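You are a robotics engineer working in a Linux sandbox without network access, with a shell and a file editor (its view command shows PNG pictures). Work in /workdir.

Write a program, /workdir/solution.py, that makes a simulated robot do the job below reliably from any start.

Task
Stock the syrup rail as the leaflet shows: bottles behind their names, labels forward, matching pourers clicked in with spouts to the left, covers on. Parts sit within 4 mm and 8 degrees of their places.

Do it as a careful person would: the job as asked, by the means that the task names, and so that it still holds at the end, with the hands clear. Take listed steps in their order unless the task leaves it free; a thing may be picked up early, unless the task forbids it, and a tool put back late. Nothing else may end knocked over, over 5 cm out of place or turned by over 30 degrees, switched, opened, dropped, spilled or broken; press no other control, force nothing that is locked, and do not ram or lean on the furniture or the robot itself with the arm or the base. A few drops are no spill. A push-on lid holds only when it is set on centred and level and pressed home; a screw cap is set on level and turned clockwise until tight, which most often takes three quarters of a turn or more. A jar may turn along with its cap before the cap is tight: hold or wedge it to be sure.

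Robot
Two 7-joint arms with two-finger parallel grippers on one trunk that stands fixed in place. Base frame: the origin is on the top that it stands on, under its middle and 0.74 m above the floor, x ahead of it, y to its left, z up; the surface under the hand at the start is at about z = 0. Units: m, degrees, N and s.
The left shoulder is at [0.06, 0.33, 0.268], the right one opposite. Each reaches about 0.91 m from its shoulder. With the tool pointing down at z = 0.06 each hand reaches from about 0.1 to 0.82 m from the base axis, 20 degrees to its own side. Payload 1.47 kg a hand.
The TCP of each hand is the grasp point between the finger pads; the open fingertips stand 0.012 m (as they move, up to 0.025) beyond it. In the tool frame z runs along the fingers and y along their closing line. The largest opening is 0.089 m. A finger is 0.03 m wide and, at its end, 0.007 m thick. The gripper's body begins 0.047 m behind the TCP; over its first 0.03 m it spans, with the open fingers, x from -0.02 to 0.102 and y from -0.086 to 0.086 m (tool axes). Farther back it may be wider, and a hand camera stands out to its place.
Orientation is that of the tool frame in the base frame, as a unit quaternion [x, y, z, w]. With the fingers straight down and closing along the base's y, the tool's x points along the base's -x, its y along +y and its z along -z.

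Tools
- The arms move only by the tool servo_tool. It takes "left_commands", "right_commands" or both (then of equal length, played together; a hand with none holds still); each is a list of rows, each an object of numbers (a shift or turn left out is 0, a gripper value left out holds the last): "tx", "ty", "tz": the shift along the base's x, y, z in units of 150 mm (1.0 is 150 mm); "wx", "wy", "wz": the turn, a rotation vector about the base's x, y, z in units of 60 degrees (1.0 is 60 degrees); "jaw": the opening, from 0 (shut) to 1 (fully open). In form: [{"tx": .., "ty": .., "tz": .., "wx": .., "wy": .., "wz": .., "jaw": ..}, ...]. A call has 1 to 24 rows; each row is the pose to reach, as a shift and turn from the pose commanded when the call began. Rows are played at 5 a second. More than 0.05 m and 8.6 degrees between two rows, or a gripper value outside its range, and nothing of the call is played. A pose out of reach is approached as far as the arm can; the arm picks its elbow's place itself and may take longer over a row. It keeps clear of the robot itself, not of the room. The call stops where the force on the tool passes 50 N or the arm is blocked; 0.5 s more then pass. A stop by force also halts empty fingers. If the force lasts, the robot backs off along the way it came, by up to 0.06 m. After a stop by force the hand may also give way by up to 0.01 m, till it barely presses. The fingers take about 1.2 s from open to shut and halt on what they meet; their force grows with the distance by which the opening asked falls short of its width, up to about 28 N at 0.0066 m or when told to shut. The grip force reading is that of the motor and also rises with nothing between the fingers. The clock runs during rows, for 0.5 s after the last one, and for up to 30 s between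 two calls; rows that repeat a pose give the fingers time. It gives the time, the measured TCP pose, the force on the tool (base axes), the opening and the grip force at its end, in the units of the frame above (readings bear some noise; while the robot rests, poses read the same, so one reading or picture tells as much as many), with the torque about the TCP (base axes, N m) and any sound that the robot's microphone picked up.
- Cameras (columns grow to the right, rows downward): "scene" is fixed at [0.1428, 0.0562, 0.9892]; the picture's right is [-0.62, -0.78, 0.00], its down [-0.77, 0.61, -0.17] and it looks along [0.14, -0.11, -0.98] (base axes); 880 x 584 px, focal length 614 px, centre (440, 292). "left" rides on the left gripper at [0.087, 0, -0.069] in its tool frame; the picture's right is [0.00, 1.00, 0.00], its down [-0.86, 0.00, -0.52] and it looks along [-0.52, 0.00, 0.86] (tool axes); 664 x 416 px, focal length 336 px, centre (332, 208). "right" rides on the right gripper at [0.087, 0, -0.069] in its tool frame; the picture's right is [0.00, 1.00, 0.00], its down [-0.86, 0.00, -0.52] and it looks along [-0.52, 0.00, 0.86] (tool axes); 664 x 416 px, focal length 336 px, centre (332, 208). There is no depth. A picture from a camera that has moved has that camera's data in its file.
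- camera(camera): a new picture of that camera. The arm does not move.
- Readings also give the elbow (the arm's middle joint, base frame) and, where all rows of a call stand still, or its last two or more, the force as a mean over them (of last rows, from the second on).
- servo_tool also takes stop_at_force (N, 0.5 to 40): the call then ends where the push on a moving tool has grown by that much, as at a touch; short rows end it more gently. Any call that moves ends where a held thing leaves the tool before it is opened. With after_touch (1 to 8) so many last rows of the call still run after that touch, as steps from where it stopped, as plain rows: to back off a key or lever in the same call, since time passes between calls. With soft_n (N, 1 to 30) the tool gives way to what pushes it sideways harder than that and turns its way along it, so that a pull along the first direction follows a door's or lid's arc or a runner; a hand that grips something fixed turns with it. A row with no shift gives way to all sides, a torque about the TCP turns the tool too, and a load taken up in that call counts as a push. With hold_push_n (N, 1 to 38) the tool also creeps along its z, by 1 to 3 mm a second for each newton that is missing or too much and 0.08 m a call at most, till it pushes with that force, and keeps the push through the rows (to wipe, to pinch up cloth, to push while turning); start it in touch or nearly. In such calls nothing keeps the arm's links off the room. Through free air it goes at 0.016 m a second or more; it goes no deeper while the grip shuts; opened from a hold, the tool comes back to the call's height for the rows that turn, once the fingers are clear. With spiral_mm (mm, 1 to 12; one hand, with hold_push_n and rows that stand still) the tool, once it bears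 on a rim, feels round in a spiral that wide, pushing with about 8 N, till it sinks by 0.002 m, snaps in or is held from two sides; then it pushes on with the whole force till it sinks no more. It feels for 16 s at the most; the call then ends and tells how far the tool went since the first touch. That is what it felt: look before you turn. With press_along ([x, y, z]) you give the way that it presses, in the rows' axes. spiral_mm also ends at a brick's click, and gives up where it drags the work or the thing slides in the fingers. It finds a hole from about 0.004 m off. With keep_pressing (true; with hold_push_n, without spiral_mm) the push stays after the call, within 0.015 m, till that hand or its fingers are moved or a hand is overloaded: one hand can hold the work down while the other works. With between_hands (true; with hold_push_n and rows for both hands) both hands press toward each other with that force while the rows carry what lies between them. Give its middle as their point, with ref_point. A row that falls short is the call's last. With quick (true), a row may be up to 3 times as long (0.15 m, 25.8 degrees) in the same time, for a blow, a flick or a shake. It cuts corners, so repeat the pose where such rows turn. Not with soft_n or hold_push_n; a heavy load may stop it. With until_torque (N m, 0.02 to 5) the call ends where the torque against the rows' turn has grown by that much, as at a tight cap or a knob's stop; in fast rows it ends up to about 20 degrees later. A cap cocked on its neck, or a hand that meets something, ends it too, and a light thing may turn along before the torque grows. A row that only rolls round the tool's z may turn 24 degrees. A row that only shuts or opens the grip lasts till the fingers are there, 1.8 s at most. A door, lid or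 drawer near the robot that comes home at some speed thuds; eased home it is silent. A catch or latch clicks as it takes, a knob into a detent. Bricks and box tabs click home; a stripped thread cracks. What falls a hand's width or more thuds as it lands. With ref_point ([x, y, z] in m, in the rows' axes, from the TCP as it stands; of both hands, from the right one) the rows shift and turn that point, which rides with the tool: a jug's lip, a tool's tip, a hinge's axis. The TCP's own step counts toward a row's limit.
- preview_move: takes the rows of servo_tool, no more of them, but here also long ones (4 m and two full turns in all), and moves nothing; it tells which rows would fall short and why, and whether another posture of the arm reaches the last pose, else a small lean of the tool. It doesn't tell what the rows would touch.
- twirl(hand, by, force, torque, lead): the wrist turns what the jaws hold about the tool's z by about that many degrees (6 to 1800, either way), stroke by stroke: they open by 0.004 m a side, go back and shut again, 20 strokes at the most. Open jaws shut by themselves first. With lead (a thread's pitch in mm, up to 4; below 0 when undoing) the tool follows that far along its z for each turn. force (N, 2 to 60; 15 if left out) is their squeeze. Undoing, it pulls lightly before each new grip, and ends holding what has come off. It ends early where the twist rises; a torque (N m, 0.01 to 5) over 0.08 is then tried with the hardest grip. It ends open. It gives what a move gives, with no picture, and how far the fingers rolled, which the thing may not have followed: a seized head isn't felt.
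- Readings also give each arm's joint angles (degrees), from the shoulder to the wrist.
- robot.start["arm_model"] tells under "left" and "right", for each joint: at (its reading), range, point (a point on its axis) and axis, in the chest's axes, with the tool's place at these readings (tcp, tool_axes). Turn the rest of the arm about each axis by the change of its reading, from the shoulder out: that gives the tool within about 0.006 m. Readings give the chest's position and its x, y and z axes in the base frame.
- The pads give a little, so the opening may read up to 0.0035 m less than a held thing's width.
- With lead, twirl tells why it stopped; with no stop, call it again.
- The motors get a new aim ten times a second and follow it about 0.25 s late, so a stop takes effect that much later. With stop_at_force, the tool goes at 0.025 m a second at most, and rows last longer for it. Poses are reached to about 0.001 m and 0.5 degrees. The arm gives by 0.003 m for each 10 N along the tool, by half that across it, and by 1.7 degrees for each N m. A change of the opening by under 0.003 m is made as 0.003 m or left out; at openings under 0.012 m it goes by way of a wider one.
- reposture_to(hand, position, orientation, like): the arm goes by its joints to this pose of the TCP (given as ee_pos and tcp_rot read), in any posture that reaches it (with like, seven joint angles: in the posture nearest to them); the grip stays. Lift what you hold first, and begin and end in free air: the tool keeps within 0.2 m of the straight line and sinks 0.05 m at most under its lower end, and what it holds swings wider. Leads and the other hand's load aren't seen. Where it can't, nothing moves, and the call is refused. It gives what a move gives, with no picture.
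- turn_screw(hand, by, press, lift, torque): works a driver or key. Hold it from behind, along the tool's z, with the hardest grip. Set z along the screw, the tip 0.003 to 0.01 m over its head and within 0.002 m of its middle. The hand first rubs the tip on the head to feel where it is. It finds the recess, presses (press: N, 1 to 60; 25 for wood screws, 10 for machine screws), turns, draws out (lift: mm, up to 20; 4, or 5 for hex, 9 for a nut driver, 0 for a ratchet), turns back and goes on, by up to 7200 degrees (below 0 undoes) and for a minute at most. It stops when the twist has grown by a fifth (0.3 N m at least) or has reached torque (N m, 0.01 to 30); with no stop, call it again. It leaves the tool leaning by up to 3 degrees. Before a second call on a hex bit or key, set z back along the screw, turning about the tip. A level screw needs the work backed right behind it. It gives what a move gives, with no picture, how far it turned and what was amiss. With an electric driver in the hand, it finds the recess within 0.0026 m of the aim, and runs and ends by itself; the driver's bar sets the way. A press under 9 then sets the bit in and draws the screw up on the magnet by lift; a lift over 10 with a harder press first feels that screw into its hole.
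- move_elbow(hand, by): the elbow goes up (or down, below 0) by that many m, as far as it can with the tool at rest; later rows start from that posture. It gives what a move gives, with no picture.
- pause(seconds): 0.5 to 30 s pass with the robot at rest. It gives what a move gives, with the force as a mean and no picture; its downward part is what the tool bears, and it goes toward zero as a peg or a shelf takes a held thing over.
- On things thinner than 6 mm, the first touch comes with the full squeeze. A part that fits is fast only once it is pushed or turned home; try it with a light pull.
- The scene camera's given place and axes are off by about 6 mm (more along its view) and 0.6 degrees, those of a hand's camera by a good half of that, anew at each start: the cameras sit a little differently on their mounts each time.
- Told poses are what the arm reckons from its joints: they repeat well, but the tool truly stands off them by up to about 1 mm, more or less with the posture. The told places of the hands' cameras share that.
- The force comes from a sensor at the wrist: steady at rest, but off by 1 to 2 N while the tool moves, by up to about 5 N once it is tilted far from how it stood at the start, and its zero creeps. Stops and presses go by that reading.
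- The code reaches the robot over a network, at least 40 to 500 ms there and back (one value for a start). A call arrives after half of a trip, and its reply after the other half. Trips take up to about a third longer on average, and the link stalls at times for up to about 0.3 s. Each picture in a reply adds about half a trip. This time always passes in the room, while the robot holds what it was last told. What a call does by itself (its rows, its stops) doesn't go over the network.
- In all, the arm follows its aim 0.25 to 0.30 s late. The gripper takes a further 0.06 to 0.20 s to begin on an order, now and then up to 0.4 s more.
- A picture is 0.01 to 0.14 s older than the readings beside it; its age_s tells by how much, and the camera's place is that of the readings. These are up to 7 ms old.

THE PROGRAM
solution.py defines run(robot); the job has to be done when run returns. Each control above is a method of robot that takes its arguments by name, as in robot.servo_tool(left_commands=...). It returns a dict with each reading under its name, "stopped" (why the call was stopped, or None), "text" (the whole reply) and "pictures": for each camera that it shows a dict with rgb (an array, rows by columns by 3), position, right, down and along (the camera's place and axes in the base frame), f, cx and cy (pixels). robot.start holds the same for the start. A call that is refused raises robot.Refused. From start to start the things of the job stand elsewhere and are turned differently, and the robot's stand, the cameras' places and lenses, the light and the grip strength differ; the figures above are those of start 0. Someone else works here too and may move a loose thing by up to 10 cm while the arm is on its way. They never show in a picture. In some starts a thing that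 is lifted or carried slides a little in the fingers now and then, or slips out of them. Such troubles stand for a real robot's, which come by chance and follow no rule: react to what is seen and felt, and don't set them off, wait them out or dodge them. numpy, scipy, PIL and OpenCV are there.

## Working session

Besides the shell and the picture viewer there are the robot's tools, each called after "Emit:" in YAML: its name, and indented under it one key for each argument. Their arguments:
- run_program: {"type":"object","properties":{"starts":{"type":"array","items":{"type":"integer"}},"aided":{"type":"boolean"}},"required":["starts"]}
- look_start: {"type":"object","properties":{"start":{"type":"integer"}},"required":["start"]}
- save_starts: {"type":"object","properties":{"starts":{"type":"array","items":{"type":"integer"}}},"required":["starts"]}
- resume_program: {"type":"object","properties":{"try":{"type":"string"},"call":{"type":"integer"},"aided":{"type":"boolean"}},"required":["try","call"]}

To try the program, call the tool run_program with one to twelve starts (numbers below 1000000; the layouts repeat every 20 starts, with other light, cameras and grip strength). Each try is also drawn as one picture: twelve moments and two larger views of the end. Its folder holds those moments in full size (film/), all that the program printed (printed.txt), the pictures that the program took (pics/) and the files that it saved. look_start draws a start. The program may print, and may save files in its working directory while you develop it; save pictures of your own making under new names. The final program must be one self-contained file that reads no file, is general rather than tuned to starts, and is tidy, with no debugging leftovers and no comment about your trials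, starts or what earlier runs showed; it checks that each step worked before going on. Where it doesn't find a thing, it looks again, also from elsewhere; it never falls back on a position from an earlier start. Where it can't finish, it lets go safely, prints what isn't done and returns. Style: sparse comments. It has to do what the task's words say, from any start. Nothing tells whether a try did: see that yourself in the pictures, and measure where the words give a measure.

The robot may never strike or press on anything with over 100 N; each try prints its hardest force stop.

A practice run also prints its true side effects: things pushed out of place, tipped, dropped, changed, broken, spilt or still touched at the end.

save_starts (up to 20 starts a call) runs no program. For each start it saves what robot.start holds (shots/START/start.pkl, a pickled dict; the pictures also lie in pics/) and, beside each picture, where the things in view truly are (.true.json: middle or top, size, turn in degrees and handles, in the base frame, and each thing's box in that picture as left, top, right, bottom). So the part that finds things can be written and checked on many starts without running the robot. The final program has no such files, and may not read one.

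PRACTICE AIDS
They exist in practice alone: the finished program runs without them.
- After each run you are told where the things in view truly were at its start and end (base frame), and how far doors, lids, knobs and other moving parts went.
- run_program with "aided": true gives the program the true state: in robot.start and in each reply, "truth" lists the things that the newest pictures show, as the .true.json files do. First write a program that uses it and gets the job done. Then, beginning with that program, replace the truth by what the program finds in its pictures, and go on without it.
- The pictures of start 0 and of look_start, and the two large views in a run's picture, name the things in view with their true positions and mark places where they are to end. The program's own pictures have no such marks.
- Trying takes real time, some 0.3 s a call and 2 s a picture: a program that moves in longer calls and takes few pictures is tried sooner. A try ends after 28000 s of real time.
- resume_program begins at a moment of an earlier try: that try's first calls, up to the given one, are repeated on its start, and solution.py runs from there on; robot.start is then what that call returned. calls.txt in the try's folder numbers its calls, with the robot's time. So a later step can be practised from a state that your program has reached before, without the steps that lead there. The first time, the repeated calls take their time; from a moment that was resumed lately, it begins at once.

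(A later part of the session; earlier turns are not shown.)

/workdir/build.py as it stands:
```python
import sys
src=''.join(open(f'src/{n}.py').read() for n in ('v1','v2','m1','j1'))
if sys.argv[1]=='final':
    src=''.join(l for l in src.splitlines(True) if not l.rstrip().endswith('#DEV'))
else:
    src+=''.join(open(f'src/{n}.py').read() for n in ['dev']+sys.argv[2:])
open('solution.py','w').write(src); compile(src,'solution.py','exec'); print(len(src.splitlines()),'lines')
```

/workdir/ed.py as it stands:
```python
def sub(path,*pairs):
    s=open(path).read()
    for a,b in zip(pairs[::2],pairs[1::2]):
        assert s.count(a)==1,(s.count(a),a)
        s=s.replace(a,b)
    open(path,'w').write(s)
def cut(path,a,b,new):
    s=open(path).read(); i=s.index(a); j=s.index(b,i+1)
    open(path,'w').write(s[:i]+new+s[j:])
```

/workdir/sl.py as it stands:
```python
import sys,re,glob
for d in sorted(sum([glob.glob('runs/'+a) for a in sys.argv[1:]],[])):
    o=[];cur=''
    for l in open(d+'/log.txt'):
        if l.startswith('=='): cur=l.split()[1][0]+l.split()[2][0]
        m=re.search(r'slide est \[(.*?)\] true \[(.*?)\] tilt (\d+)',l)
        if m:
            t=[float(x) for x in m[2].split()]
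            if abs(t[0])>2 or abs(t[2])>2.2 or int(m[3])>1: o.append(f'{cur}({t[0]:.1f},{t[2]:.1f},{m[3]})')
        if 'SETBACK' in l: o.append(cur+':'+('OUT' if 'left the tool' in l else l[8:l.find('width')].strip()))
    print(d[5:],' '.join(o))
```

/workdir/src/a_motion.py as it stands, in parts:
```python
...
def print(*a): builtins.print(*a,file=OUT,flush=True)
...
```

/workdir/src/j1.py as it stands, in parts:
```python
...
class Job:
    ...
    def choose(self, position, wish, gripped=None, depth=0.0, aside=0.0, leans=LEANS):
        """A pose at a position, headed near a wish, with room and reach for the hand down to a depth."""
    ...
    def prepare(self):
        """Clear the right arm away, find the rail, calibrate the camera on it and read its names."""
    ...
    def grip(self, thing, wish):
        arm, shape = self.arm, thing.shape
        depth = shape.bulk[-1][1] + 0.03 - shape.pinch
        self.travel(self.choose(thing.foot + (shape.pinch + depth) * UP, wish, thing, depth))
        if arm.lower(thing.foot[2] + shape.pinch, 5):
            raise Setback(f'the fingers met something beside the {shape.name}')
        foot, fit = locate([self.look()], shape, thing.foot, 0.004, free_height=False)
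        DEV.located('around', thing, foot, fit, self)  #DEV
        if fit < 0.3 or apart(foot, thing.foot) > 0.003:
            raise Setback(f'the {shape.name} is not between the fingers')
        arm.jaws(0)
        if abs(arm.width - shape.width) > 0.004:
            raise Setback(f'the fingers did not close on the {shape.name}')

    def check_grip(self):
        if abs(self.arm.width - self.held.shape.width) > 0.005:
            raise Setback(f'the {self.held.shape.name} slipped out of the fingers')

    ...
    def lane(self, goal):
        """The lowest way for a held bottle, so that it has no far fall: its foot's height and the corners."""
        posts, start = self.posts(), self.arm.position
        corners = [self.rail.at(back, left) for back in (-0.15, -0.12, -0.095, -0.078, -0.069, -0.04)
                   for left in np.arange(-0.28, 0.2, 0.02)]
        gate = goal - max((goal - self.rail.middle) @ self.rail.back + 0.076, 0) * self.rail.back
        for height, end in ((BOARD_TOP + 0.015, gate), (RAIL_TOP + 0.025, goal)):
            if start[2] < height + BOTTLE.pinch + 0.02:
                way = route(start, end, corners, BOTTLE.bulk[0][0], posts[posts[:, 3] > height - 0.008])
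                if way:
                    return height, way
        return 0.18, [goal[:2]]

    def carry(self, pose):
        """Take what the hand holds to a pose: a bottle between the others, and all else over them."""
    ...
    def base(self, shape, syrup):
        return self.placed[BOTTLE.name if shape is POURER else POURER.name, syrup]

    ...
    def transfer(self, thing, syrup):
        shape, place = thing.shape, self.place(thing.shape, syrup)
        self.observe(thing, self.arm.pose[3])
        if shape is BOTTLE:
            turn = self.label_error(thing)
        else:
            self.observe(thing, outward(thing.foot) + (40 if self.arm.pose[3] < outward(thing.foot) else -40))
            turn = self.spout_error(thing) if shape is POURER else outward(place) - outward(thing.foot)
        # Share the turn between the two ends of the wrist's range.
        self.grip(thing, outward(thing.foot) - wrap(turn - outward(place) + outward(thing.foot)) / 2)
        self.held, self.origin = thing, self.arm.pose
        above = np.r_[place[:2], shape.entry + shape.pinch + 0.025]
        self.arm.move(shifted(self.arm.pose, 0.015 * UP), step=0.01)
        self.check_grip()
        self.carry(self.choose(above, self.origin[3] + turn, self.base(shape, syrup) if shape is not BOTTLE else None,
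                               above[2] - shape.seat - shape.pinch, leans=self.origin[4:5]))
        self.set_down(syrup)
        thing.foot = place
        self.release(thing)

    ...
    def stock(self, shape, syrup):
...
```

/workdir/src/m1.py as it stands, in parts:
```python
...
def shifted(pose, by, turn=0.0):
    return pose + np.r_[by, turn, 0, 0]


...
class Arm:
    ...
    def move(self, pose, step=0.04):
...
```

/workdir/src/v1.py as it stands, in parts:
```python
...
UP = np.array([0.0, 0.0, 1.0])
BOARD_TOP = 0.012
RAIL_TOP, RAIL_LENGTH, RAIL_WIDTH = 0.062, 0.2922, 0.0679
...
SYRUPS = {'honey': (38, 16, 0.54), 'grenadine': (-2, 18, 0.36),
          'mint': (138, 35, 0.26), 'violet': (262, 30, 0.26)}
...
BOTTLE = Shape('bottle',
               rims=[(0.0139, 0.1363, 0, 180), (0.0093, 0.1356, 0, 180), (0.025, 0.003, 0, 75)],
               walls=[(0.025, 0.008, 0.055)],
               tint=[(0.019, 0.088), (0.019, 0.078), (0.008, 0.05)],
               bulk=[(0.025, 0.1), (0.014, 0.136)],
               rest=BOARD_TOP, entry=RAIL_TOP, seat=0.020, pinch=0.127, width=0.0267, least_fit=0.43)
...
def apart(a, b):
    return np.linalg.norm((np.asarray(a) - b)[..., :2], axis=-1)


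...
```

Emit:
run_program:
  starts: [101,102,110,112,113,114]
  aided: true

```text
start 101: the program ran to its end; ended at 898 s after 529 calls; force stops 0; side effects: none; picture: runs/017_start101/film.png
truly, at the start (base frame, m): small honey bottle middle [0.253, -0.097, 0.08], turned -50.0 degrees; dust cover middle [0.303, -0.321, 0.039], turned -123.0 degrees; small grenadine bottle middle [0.261, -0.18, 0.08], turned -115.0 degrees; dust cover middle [0.322, -0.251, 0.039], turned -90.0 degrees; small mint bottle middle [0.261, 0.07, 0.08], turned -75.0 degrees; dust cover middle [0.38, -0.315, 0.039], turned -90.0 degrees; small violet bottle middle [0.251, -0.013, 0.08], turned -140.0 degrees; dust cover middle [0.392, -0.251, 0.039], turned -90.0 degrees; yellow pourer middle [0.374, 0.18, 0.051], turned -20.0 degrees; red pourer middle [0.316, 0.18, 0.051], turned 110.0 degrees; green pourer middle [0.432, 0.18, 0.051], turned -150.0 degrees; purple pourer middle [0.258, 0.18, 0.051], turned 40.0 degrees; pourer block middle [0.345, 0.18, 0.023], turned -90.0 degrees; syrup rail middle [0.4, -0.055, 0.037], turned -90.0 degrees; black prep board middle [0.355, -0.055, 0.006], turned -90.0 degrees; syrup leaflet middle [0.625, -0.055, 0.133], turned -90.0 degrees
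truly, at the end (base frame, m): small honey bottle middle [0.4, 0.049, 0.088], turned -89.0 degrees; dust cover middle [0.401, -0.089, 0.186], turned -104.0 degrees; small grenadine bottle middle [0.401, -0.021, 0.088], turned -90.0 degrees; dust cover middle [0.401, -0.021, 0.186], turned -65.0 degrees; small mint bottle middle [0.401, -0.09, 0.088], turned -93.0 degrees; dust cover middle [0.401, -0.161, 0.186], turned -82.0 degrees; small violet bottle middle [0.401, -0.161, 0.088], turned -91.0 degrees; dust cover middle [0.401, 0.049, 0.186], turned -70.0 degrees; yellow pourer middle [0.4, 0.049, 0.173], turned -89.0 degrees; red pourer middle [0.401, -0.021, 0.173], turned -93.0 degrees; green pourer middle [0.401, -0.09, 0.173], turned -92.0 degrees; purple pourer middle [0.401, -0.161, 0.173], turned -89.0 degrees; syrup rail middle [0.4, -0.055, 0.037], turned -90.0 degrees; black prep board middle [0.355, -0.055, 0.006], turned -90.0 degrees; syrup leaflet middle [0.625, -0.055, 0.133], turned -90.0 degrees

start 102: the program ran to its end; ended at 780 s after 534 calls; force stops 0; side effects: none; picture: runs/017_start102/film.png
truly, at the start (base frame, m): small honey bottle middle [0.217, -0.158, 0.08], turned -123.0 degrees; dust cover middle [0.259, -0.381, 0.039], turned -52.0 degrees; small grenadine bottle middle [0.224, -0.234, 0.08], turned -99.0 degrees; dust cover middle [0.272, -0.301, 0.039], turned -90.0 degrees; small mint bottle middle [0.231, 0.023, 0.08], turned 43.0 degrees; dust cover middle [0.322, -0.382, 0.039], turned -57.0 degrees; small violet bottle middle [0.201, -0.063, 0.08], turned -140.0 degrees; dust cover middle [0.342, -0.301, 0.039], turned -90.0 degrees; yellow pourer middle [0.324, 0.13, 0.051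], turned -20.0 degrees; red pourer middle [0.266, 0.13, 0.051], turned 110.0 degrees; green pourer middle [0.382, 0.13, 0.051], turned -150.0 degrees; purple pourer middle [0.208, 0.13, 0.051], turned 40.0 degrees; syrup leaflet middle [0.575, -0.105, 0.133], turned -90.0 degrees; syrup rail middle [0.35, -0.105, 0.037], turned -90.0 degrees; pourer block middle [0.295, 0.13, 0.023], turned -90.0 degrees; black prep board middle [0.305, -0.105, 0.006], turned -90.0 degrees
truly, at the end (base frame, m): small honey bottle middle [0.35, -0.001, 0.088], turned -91.0 degrees; dust cover middle [0.35, -0.211, 0.186], turned -40.0 degrees; small grenadine bottle middle [0.351, -0.071, 0.088], turned -89.0 degrees; dust cover middle [0.351, -0.071, 0.186], turned -69.0 degrees; small mint bottle middle [0.349, -0.14, 0.088], turned -89.0 degrees; dust cover middle [0.349, -0.14, 0.186], turned -65.0 degrees; small violet bottle middle [0.349, -0.211, 0.088], turned -91.0 degrees; dust cover middle [0.35, -0.001, 0.186], turned -73.0 degrees; yellow pourer middle [0.35, -0.001, 0.173], turned -92.0 degrees; red pourer middle [0.351, -0.071, 0.173], turned -91.0 degrees; green pourer middle [0.349, -0.14, 0.173], turned -89.0 degrees; purple pourer middle [0.349, -0.211, 0.173], turned -88.0 degrees; syrup rail middle [0.35, -0.105, 0.037], turned -90.0 degrees; black prep board middle [0.305, -0.105, 0.006], turned -90.0 degrees; syrup leaflet middle [0.575, -0.105, 0.133], turned -90.0 degrees

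start 110: the program ran to its end; ended at 674 s after 504 calls; force stops 0; side effects: none; picture: runs/017_start110/film.png
truly, at the start (base frame, m): small honey bottle middle [0.203, -0.147, 0.08], turned -50.0 degrees; dust cover middle [0.274, -0.373, 0.039], turned 139.0 degrees; small grenadine bottle middle [0.211, -0.23, 0.08], turned -115.0 degrees; dust cover middle [0.289, -0.301, 0.039], turned 165.0 degrees; small mint bottle middle [0.211, 0.02, 0.08], turned -75.0 degrees; dust cover middle [0.33, -0.365, 0.039], turned -90.0 degrees; small violet bottle middle [0.201, -0.063, 0.08], turned -140.0 degrees; dust cover middle [0.342, -0.301, 0.039], turned -90.0 degrees; yellow pourer middle [0.324, 0.13, 0.051], turned -20.0 degrees; red pourer middle [0.266, 0.13, 0.051], turned 110.0 degrees; green pourer middle [0.382, 0.13, 0.051], turned -150.0 degrees; purple pourer middle [0.208, 0.13, 0.051], turned 40.0 degrees; syrup leaflet middle [0.575, -0.105, 0.133], turned -90.0 degrees; syrup rail middle [0.35, -0.105, 0.037], turned -90.0 degrees; pourer block middle [0.295, 0.13, 0.023], turned -90.0 degrees; black prep board middle [0.305, -0.105, 0.006], turned -90.0 degrees
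truly, at the end (base frame, m): small honey bottle middle [0.349, -0.001, 0.088], turned -88.0 degrees; dust cover middle [0.349, -0.211, 0.186], turned 153.0 degrees; small grenadine bottle middle [0.349, -0.071, 0.088], turned -91.0 degrees; dust cover middle [0.349, -0.071, 0.186], turned -179.0 degrees; small mint bottle middle [0.349, -0.141, 0.088], turned -91.0 degrees; dust cover middle [0.349, -0.142, 0.186], turned -81.0 degrees; small violet bottle middle [0.349, -0.211, 0.088], turned -91.0 degrees; dust cover middle [0.349, -0.001, 0.186], turned -73.0 degrees; yellow pourer middle [0.349, -0.001, 0.173], turned -88.0 degrees; red pourer middle [0.349, -0.071, 0.173], turned -89.0 degrees; green pourer middle [0.349, -0.141, 0.173], turned -90.0 degrees; purple pourer middle [0.349, -0.211, 0.173], turned -89.0 degrees; syrup rail middle [0.35, -0.105, 0.037], turned -90.0 degrees; black prep board middle [0.305, -0.105, 0.006], turned -90.0 degrees; syrup leaflet middle [0.575, -0.105, 0.133], turned -90.0 degrees

start 112: the program ran to its end; ended at 807 s after 510 calls; force stops 0; side effects: none; picture: runs/017_start112/film.png
truly, at the start (base frame, m): small honey bottle middle [0.203, -0.147, 0.08], turned -50.0 degrees; dust cover middle [0.26, -0.365, 0.039], turned -90.0 degrees; small grenadine bottle middle [0.211, -0.23, 0.08], turned -115.0 degrees; dust cover middle [0.272, -0.301, 0.039], turned -90.0 degrees; small mint bottle middle [0.211, 0.02, 0.08], turned -75.0 degrees; dust cover middle [0.33, -0.365, 0.039], turned -90.0 degrees; small violet bottle middle [0.201, -0.063, 0.08], turned -140.0 degrees; dust cover middle [0.342, -0.301, 0.039], turned -90.0 degrees; yellow pourer middle [0.324, 0.13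, 0.051], turned -20.0 degrees; red pourer middle [0.266, 0.13, 0.051], turned 110.0 degrees; green pourer middle [0.382, 0.13, 0.051], turned -150.0 degrees; purple pourer middle [0.208, 0.13, 0.051], turned 40.0 degrees; syrup leaflet middle [0.575, -0.105, 0.133], turned -90.0 degrees; syrup rail middle [0.35, -0.105, 0.037], turned -90.0 degrees; black prep board middle [0.305, -0.105, 0.006], turned -90.0 degrees; pourer block middle [0.295, 0.13, 0.023], turned -90.0 degrees
truly, at the end (base frame, m): small honey bottle middle [0.35, 0.0, 0.088], turned -88.0 degrees; dust cover middle [0.35, -0.211, 0.186], turned -78.0 degrees; small grenadine bottle middle [0.349, -0.071, 0.088], turned -92.0 degrees; dust cover middle [0.349, -0.071, 0.186], turned -72.0 degrees; small mint bottle middle [0.351, -0.141, 0.088], turned -92.0 degrees; dust cover middle [0.351, -0.141, 0.186], turned -80.0 degrees; small violet bottle middle [0.35, -0.211, 0.088], turned -90.0 degrees; dust cover middle [0.349, 0.0, 0.186], turned -73.0 degrees; yellow pourer middle [0.35, 0.0, 0.173], turned -87.0 degrees; red pourer middle [0.349, -0.071, 0.173], turned -92.0 degrees; green pourer middle [0.351, -0.141, 0.173], turned -92.0 degrees; purple pourer middle [0.35, -0.211, 0.173], turned -89.0 degrees; syrup rail middle [0.35, -0.105, 0.037], turned -90.0 degrees; black prep board middle [0.305, -0.105, 0.006], turned -90.0 degrees; syrup leaflet middle [0.575, -0.105, 0.133], turned -90.0 degrees

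start 113: the program ran to its end; ended at 711 s after 532 calls; force stops 0; side effects: none; picture: runs/017_start113/film.png
truly, at the start (base frame, m): small honey bottle middle [0.203, -0.147, 0.08], turned -50.0 degrees; dust cover middle [0.26, -0.365, 0.039], turned -90.0 degrees; small grenadine bottle middle [0.211, -0.23, 0.08], turned -115.0 degrees; dust cover middle [0.272, -0.301, 0.039], turned -90.0 degrees; small mint bottle middle [0.211, 0.02, 0.08], turned -75.0 degrees; dust cover middle [0.33, -0.365, 0.039], turned -90.0 degrees; small violet bottle middle [0.201, -0.063, 0.08], turned -140.0 degrees; dust cover middle [0.342, -0.301, 0.039], turned -90.0 degrees; yellow pourer middle [0.324, 0.13, 0.051], turned -20.0 degrees; red pourer middle [0.266, 0.13, 0.051], turned 110.0 degrees; green pourer middle [0.382, 0.13, 0.051], turned -150.0 degrees; purple pourer middle [0.208, 0.13, 0.051], turned 40.0 degrees; pourer block middle [0.295, 0.13, 0.023], turned -90.0 degrees; syrup rail middle [0.35, -0.105, 0.037], turned -90.0 degrees; syrup leaflet middle [0.575, -0.105, 0.133], turned -90.0 degrees; black prep board middle [0.305, -0.105, 0.006], turned -90.0 degrees
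truly, at the end (base frame, m): small honey bottle middle [0.351, -0.001, 0.088], turned -91.0 degrees; dust cover middle [0.351, -0.21, 0.186], turned -77.0 degrees; small grenadine bottle middle [0.351, -0.071, 0.088], turned -90.0 degrees; dust cover middle [0.351, -0.071, 0.186], turned -72.0 degrees; small mint bottle middle [0.351, -0.141, 0.088], turned -92.0 degrees; dust cover middle [0.351, -0.141, 0.186], turned -80.0 degrees; small violet bottle middle [0.351, -0.21, 0.088], turned -90.0 degrees; dust cover middle [0.351, -0.001, 0.186], turned -73.0 degrees; yellow pourer middle [0.351, -0.001, 0.173], turned -89.0 degrees; red pourer middle [0.351, -0.071, 0.173], turned -89.0 degrees; green pourer middle [0.351, -0.141, 0.173], turned -92.0 degrees; purple pourer middle [0.351, -0.21, 0.173], turned -90.0 degrees; syrup rail middle [0.35, -0.105, 0.037], turned -90.0 degrees; black prep board middle [0.305, -0.105, 0.006], turned -90.0 degrees; syrup leaflet middle [0.575, -0.105, 0.133], turned -90.0 degrees

start 114: the program ran to its end; ended at 282 s after 137 calls; force stops 0; side effects: none; picture: runs/017_start114/film.png
truly, at the start (base frame, m): small honey bottle middle [0.203, -0.147, 0.08], turned -50.0 degrees; dust cover middle [0.26, -0.365, 0.039], turned -90.0 degrees; small grenadine bottle middle [0.211, -0.23, 0.08], turned -115.0 degrees; dust cover middle [0.272, -0.301, 0.039], turned -90.0 degrees; small mint bottle middle [0.211, 0.02, 0.08], turned -75.0 degrees; dust cover middle [0.33, -0.365, 0.039], turned -90.0 degrees; small violet bottle middle [0.201, -0.063, 0.08], turned -140.0 degrees; dust cover middle [0.342, -0.301, 0.039], turned -90.0 degrees; yellow pourer middle [0.324, 0.13, 0.051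], turned -20.0 degrees; red pourer middle [0.266, 0.13, 0.051], turned 110.0 degrees; green pourer middle [0.382, 0.13, 0.051], turned -150.0 degrees; purple pourer middle [0.208, 0.13, 0.051], turned 40.0 degrees; syrup leaflet middle [0.575, -0.105, 0.133], turned -90.0 degrees; syrup rail middle [0.35, -0.105, 0.037], turned -90.0 degrees; pourer block middle [0.295, 0.13, 0.023], turned -90.0 degrees; black prep board middle [0.305, -0.105, 0.006], turned -90.0 degrees
truly, at the end (base frame, m): small honey bottle middle [0.263, -0.074, 0.037], turned -18.0 degrees; dust cover middle [0.26, -0.365, 0.039], turned -90.0 degrees; small grenadine bottle middle [0.211, -0.23, 0.08], turned -115.0 degrees; dust cover middle [0.272, -0.301, 0.039], turned -90.0 degrees; small mint bottle middle [0.211, 0.02, 0.08], turned -75.0 degrees; dust cover middle [0.33, -0.365, 0.039], turned -90.0 degrees; small violet bottle middle [0.201, -0.063, 0.08], turned -140.0 degrees; dust cover middle [0.342, -0.301, 0.039], turned -90.0 degrees; yellow pourer middle [0.324, 0.13, 0.051], turned -20.0 degrees; red pourer middle [0.266, 0.13, 0.051], turned 110.0 degrees; green pourer middle [0.382, 0.13, 0.051], turned -150.0 degrees; purple pourer middle [0.208, 0.13, 0.051], turned 40.0 degrees; syrup rail middle [0.35, -0.105, 0.037], turned -90.0 degrees; black prep board middle [0.305, -0.105, 0.006], turned -90.0 degrees; pourer block middle [0.295, 0.13, 0.023], turned -90.0 degrees; syrup leaflet middle [0.575, -0.105, 0.133], turned -90.0 degrees
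Stopped because the bottle was not found. Not done: honey bottle, grenadine bottle, mint bottle, violet bottle, honey pourer, grenadine pourer, mint pourer, violet pourer, honey cover, grenadine cover, mint cover, violet cover
```

```bash
cd /workdir && python3 sl.py '017*'; for d in runs/017*; do echo $d; grep -n -B1 -E "SETBACK|SHOT|      !|j7" $d/log.txt | cut -c1-220; done; sed -n 1,30p runs/017_start114/log.txt | cut -c1-200;  grep -h route runs/017*/log.txt | grep -v " 0.24$" | cut -c1-150
```

```text
017_start101 bg:the bottle is not between the fingers
017_start102 bm(-0.2,-4.7,0) cg(-0.1,-3.0,1)
017_start110 ph(0.6,-2.3,0) pg(-0.1,-3.8,0) pm(-0.4,-3.2,0) pv(-0.3,-3.6,1) cm(1.6,-2.6,1) cm(1.7,-2.4,1) cv(0.3,-3.5,1)
017_start112 
017_start113 
017_start114 bh:OUT bh:the bottle was not found bh:the bottle was not found bh:the bottle was not found
runs/017_start101
28-    around   #15 c63 h-69 l0 fit 0.75 [ 260.778 -177.467   11.207] err [-0.3  2.3 -0.8] tilt 0
29:SETBACK the bottle is not between the fingers width 0.0456 [  0.261  -0.181   0.14  -68.82    0.      0.   ]
runs/017_start102
runs/017_start110
runs/017_start112
runs/017_start113
runs/017_start114
14-    route [ 0.272 -0.105  0.273  0.   ] 0.027
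15:      ! 35 servo_tool ['stopped in row 6 (left hand): the held thing left the tool; the commanded pose is now the measured one']
16:SETBACK stopped in row 6 (left hand): the held thing left the tool; the commanded pose is now the measured one width 0.0 [  0.274  -0.104   0.157 -31.324  -0.331  -0.093]
17:    SHOT 36 [([0.263, -0.074, 0.037], -18.0, 90)]
18:    SHOT 39 [([0.263, -0.074, 0.037], -18.0, 90)]
--
27-  survey ['grenadine 0.47 e1', 'mint 0.68 e0', 'violet 0.47 e0']
28:SETBACK the bottle was not found width 0.0459 [   0.26   -0.06    0.39 -170.      0.      0.  ]
--
37-  survey ['grenadine 0.49 e1', 'mint 0.67 e0', 'violet 0.47 e0']
38:SETBACK the bottle was not found width 0.0459 [   0.26   -0.06    0.39 -170.      0.      0.  ]
--
47-  survey ['grenadine 0.47 e1', 'mint 0.66 e0', 'violet 0.46 e0']
48:SETBACK the bottle was not found width 0.0459 [   0.26   -0.06    0.39 -170.      0.      0.  ]
rail [ 0.353 -0.102  0.062] -0.34830601127841493 0.9648687102885799
calib [1.888 3.808 3.457] [ 0.082  0.284 -0.509] bias [-0.488  0.746  0.   ] turn 0.23 [0.96, 0.97, 0.96, 0.97] 35.8
  survey ['grenadine 0.54 e1', 'violet 0.60 e1']
  survey ['honey 0.70 e1', 'grenadine 0.79 e1', 'mint 0.77 e1', 'violet 0.71 e1']
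  survey [' 0.78 e1', ' 0.73 e1', ' 0.67 e2', ' 0.64 e1']
== bottle honey 35.8 call 18
  survey ['honey 0.75 e0', 'mint 0.59 e1', 'violet 0.64 e0']
    observe  #6 c24 h-101 l0 fit 0.69 [ 202.817 -145.987   12.525] err [0.3 0.3 0.5] tilt 0
    observe  #7 c27 h-94 l0 fit 0.70 [ 202.811 -145.98    12.494] err [0.3 0.3 0.5] tilt 0
    label by -40.8 true -40.0 err -0.8
    choose [  0.203  -0.146   0.178 -40.624   0.      0.   ] wish -41 room 33 []
    around   #8 c31 h-41 l0 fit 0.73 [ 202.404 -146.251   12.488] err [-0.1  0.   0.5] tilt 0
    choose [  0.349   0.001   0.214 -81.392   0.      0.   ] wish -81 room 72 []
    route [ 0.272 -0.105  0.273  0.   ] 0.027
      ! 35 servo_tool ['stopped in row 6 (left hand): the held thing left the tool; the commanded pose is now the measured one']
SETBACK stopped in row 6 (left hand): the held thing left the tool; the commanded pose is now the measured one width 0.0 [  0.274  -0.104   0.157 -31.324  -0.331  -0.093]
    SHOT 36 [([0.263, -0.074, 0.037], -18.0, 90)]
    SHOT 39 [([0.263, -0.074, 0.037], -18.0, 90)]
    observe  #11 c42 h-125 l0 fit 0.19 [339.669  -0.726  16.337] err [77.2 72.5 14.3] tilt 90
  survey ['violet 0.63 e0']
  survey ['grenadine 0.59 e0', 'mint 0.81 e1', 'violet 0.61 e1']
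  survey ['grenadine 0.72 e1', 'mint 0.66 e1', 'violet 0.76 e1']
  survey ['grenadine 0.71 e1', 'mint 0.72 e1', 'violet 0.75 e1']
  survey ['grenadine 0.57 e1', 'mint 0.43 e1', 'violet 0.62 e1']
  survey ['mint 0.64 e1', 'violet 0.69 e0']
  survey ['mint 0.57 e1', 'violet 0.54 e1']
  survey ['grenadine 0.47 e1', 'mint 0.68 e0', 'violet 0.47 e0']
SETBACK the bottle was not found width 0.0459 [   0.26   -0.06    0.39 -170.      0.      0.  ]
    observe  #22 c74 h-200 l0 fit 0.26 [349.943   0.034   7.304] err [87.4 73.3  5.3] tilt 90
  survey ['violet 0.62 e0']
    route [ 0.322 -0.055  0.323  0.05 ] 0.027
    route [ 0.324 -0.02 ] 0.027
    route [ 0.322  0.025  0.324 -0.09 ] 0.027
    route [ 0.325 -0.16 ] 0.027
    route [ 0.35 -0.  ] 0.087
    route [ 0.274 -0.07 ] 0.027
    route [ 0.272 -0.045  0.274 -0.14 ] 0.027
    route [ 0.274 -0.21 ] 0.027
    route [ 0.27  -0.105  0.271 -0.   ] 0.027
    route [ 0.272 -0.07 ] 0.027
    route [ 0.27  -0.025  0.273 -0.14 ] 0.027
    route [ 0.273 -0.21 ] 0.027
    route [ 0.273 -0.105  0.275  0.   ] 0.027
    route [ 0.275 -0.07 ] 0.027
    route [ 0.273 -0.025  0.275 -0.14 ] 0.027
    route [ 0.275 -0.21 ] 0.027
    route [ 0.273 -0.105  0.275  0.   ] 0.027
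    route [ 0.275 -0.07 ] 0.027
    route [ 0.273 -0.025  0.275 -0.14 ] 0.027
    route [ 0.275 -0.21 ] 0.027
    route [ 0.272 -0.105  0.273  0.   ] 0.027
```

View /workdir/runs/017_start114/film.png

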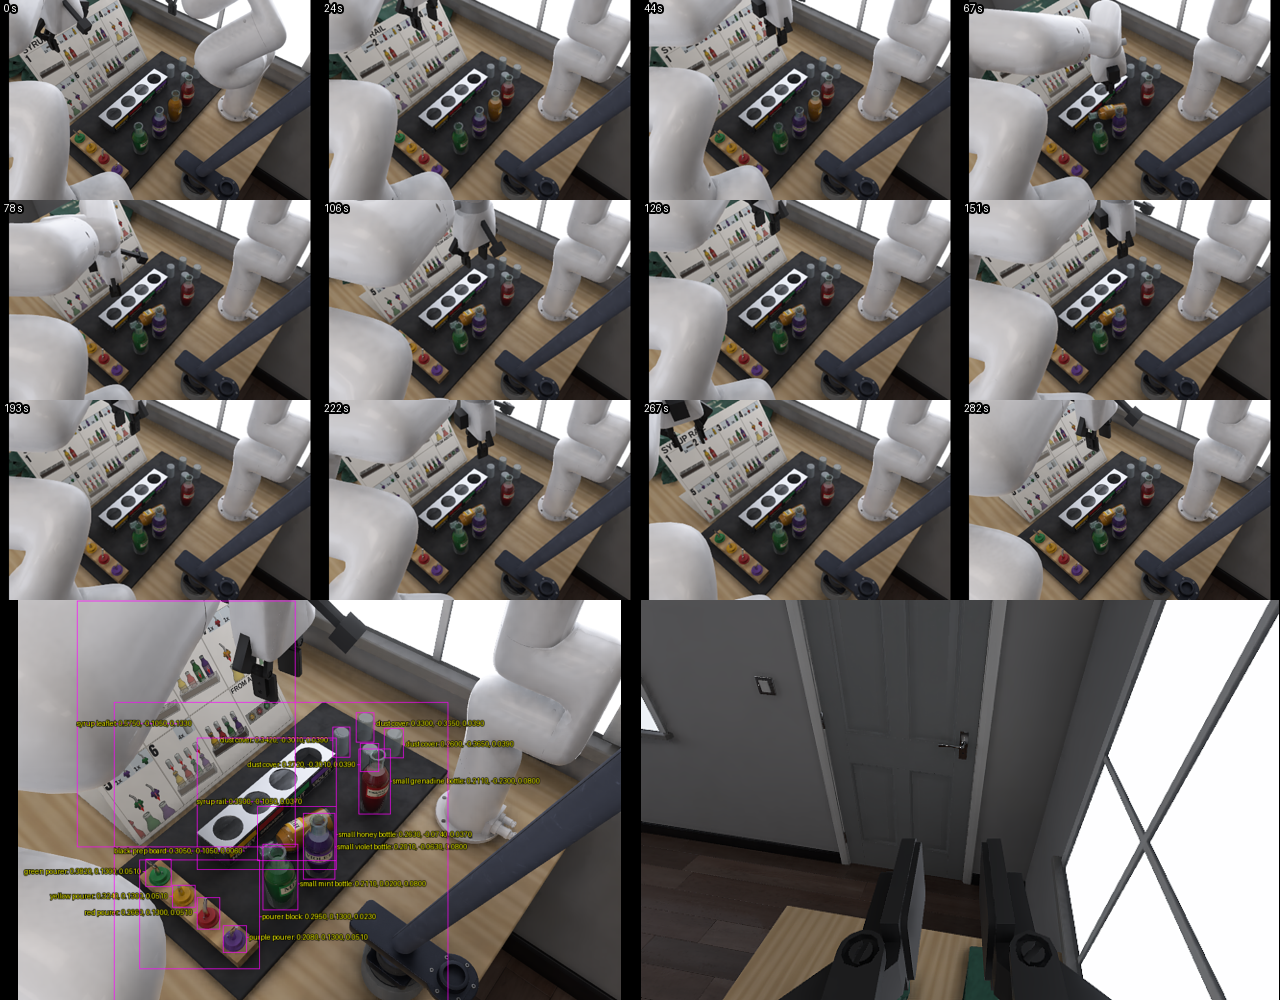

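```bash
cd /workdir && cat > e.py <<'E'
from ed import *
sub('src/j1.py', "((BOARD_TOP + 0.015, gate), (RAIL_TOP + 0.025, goal))", "((BOARD_TOP + 0.035, gate), (RAIL_TOP + 0.025, goal))",
'''        """The lowest way for a held bottle, so that it has no far fall: its foot's height and the corners."""''',
'''        """A low way for a held bottle, as its foot's height and the corners.

        Should it slip, its fall is short, but long enough to clear the fingers, which would drag it over.
        """''',
"""        self.arm.move(shifted(self.arm.pose, 0.015 * UP), step=0.01)
        self.check_grip()
        self.carry(self.choose(above, self.origin[3] + turn, self.base(shape, syrup) if shape is not BOTTLE else None,
                               above[2] - shape.seat - shape.pinch, leans=self.origin[4:5]))
""", """        pose = self.choose(above, self.origin[3] + turn, thing if shape is BOTTLE else self.base(shape, syrup),
                           above[2] - shape.seat - shape.pinch, leans=self.origin[4:5])
        self.arm.move(shifted(self.arm.pose, 0.025 * UP), step=0.0125)
        self.carry(pose)
""", "thing.foot, 0.004, free_height=False)", "thing.foot, 0.005, free_height=False)", "apart(foot, thing.foot) > 0.003:", "apart(foot, thing.foot) > 0.004:")
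E
python3 e.py && cat > src/x_bottles.py <<'E'


def _run(robot):
    job = Job(robot)
    try:
        job.prepare()
        for syrup in SYRUPS:
            job.stock(BOTTLE, syrup)
    except Setback as s:
        print('STOP', s)
E
python3 build.py dev x_bottles
```

```text
1141 lines
```

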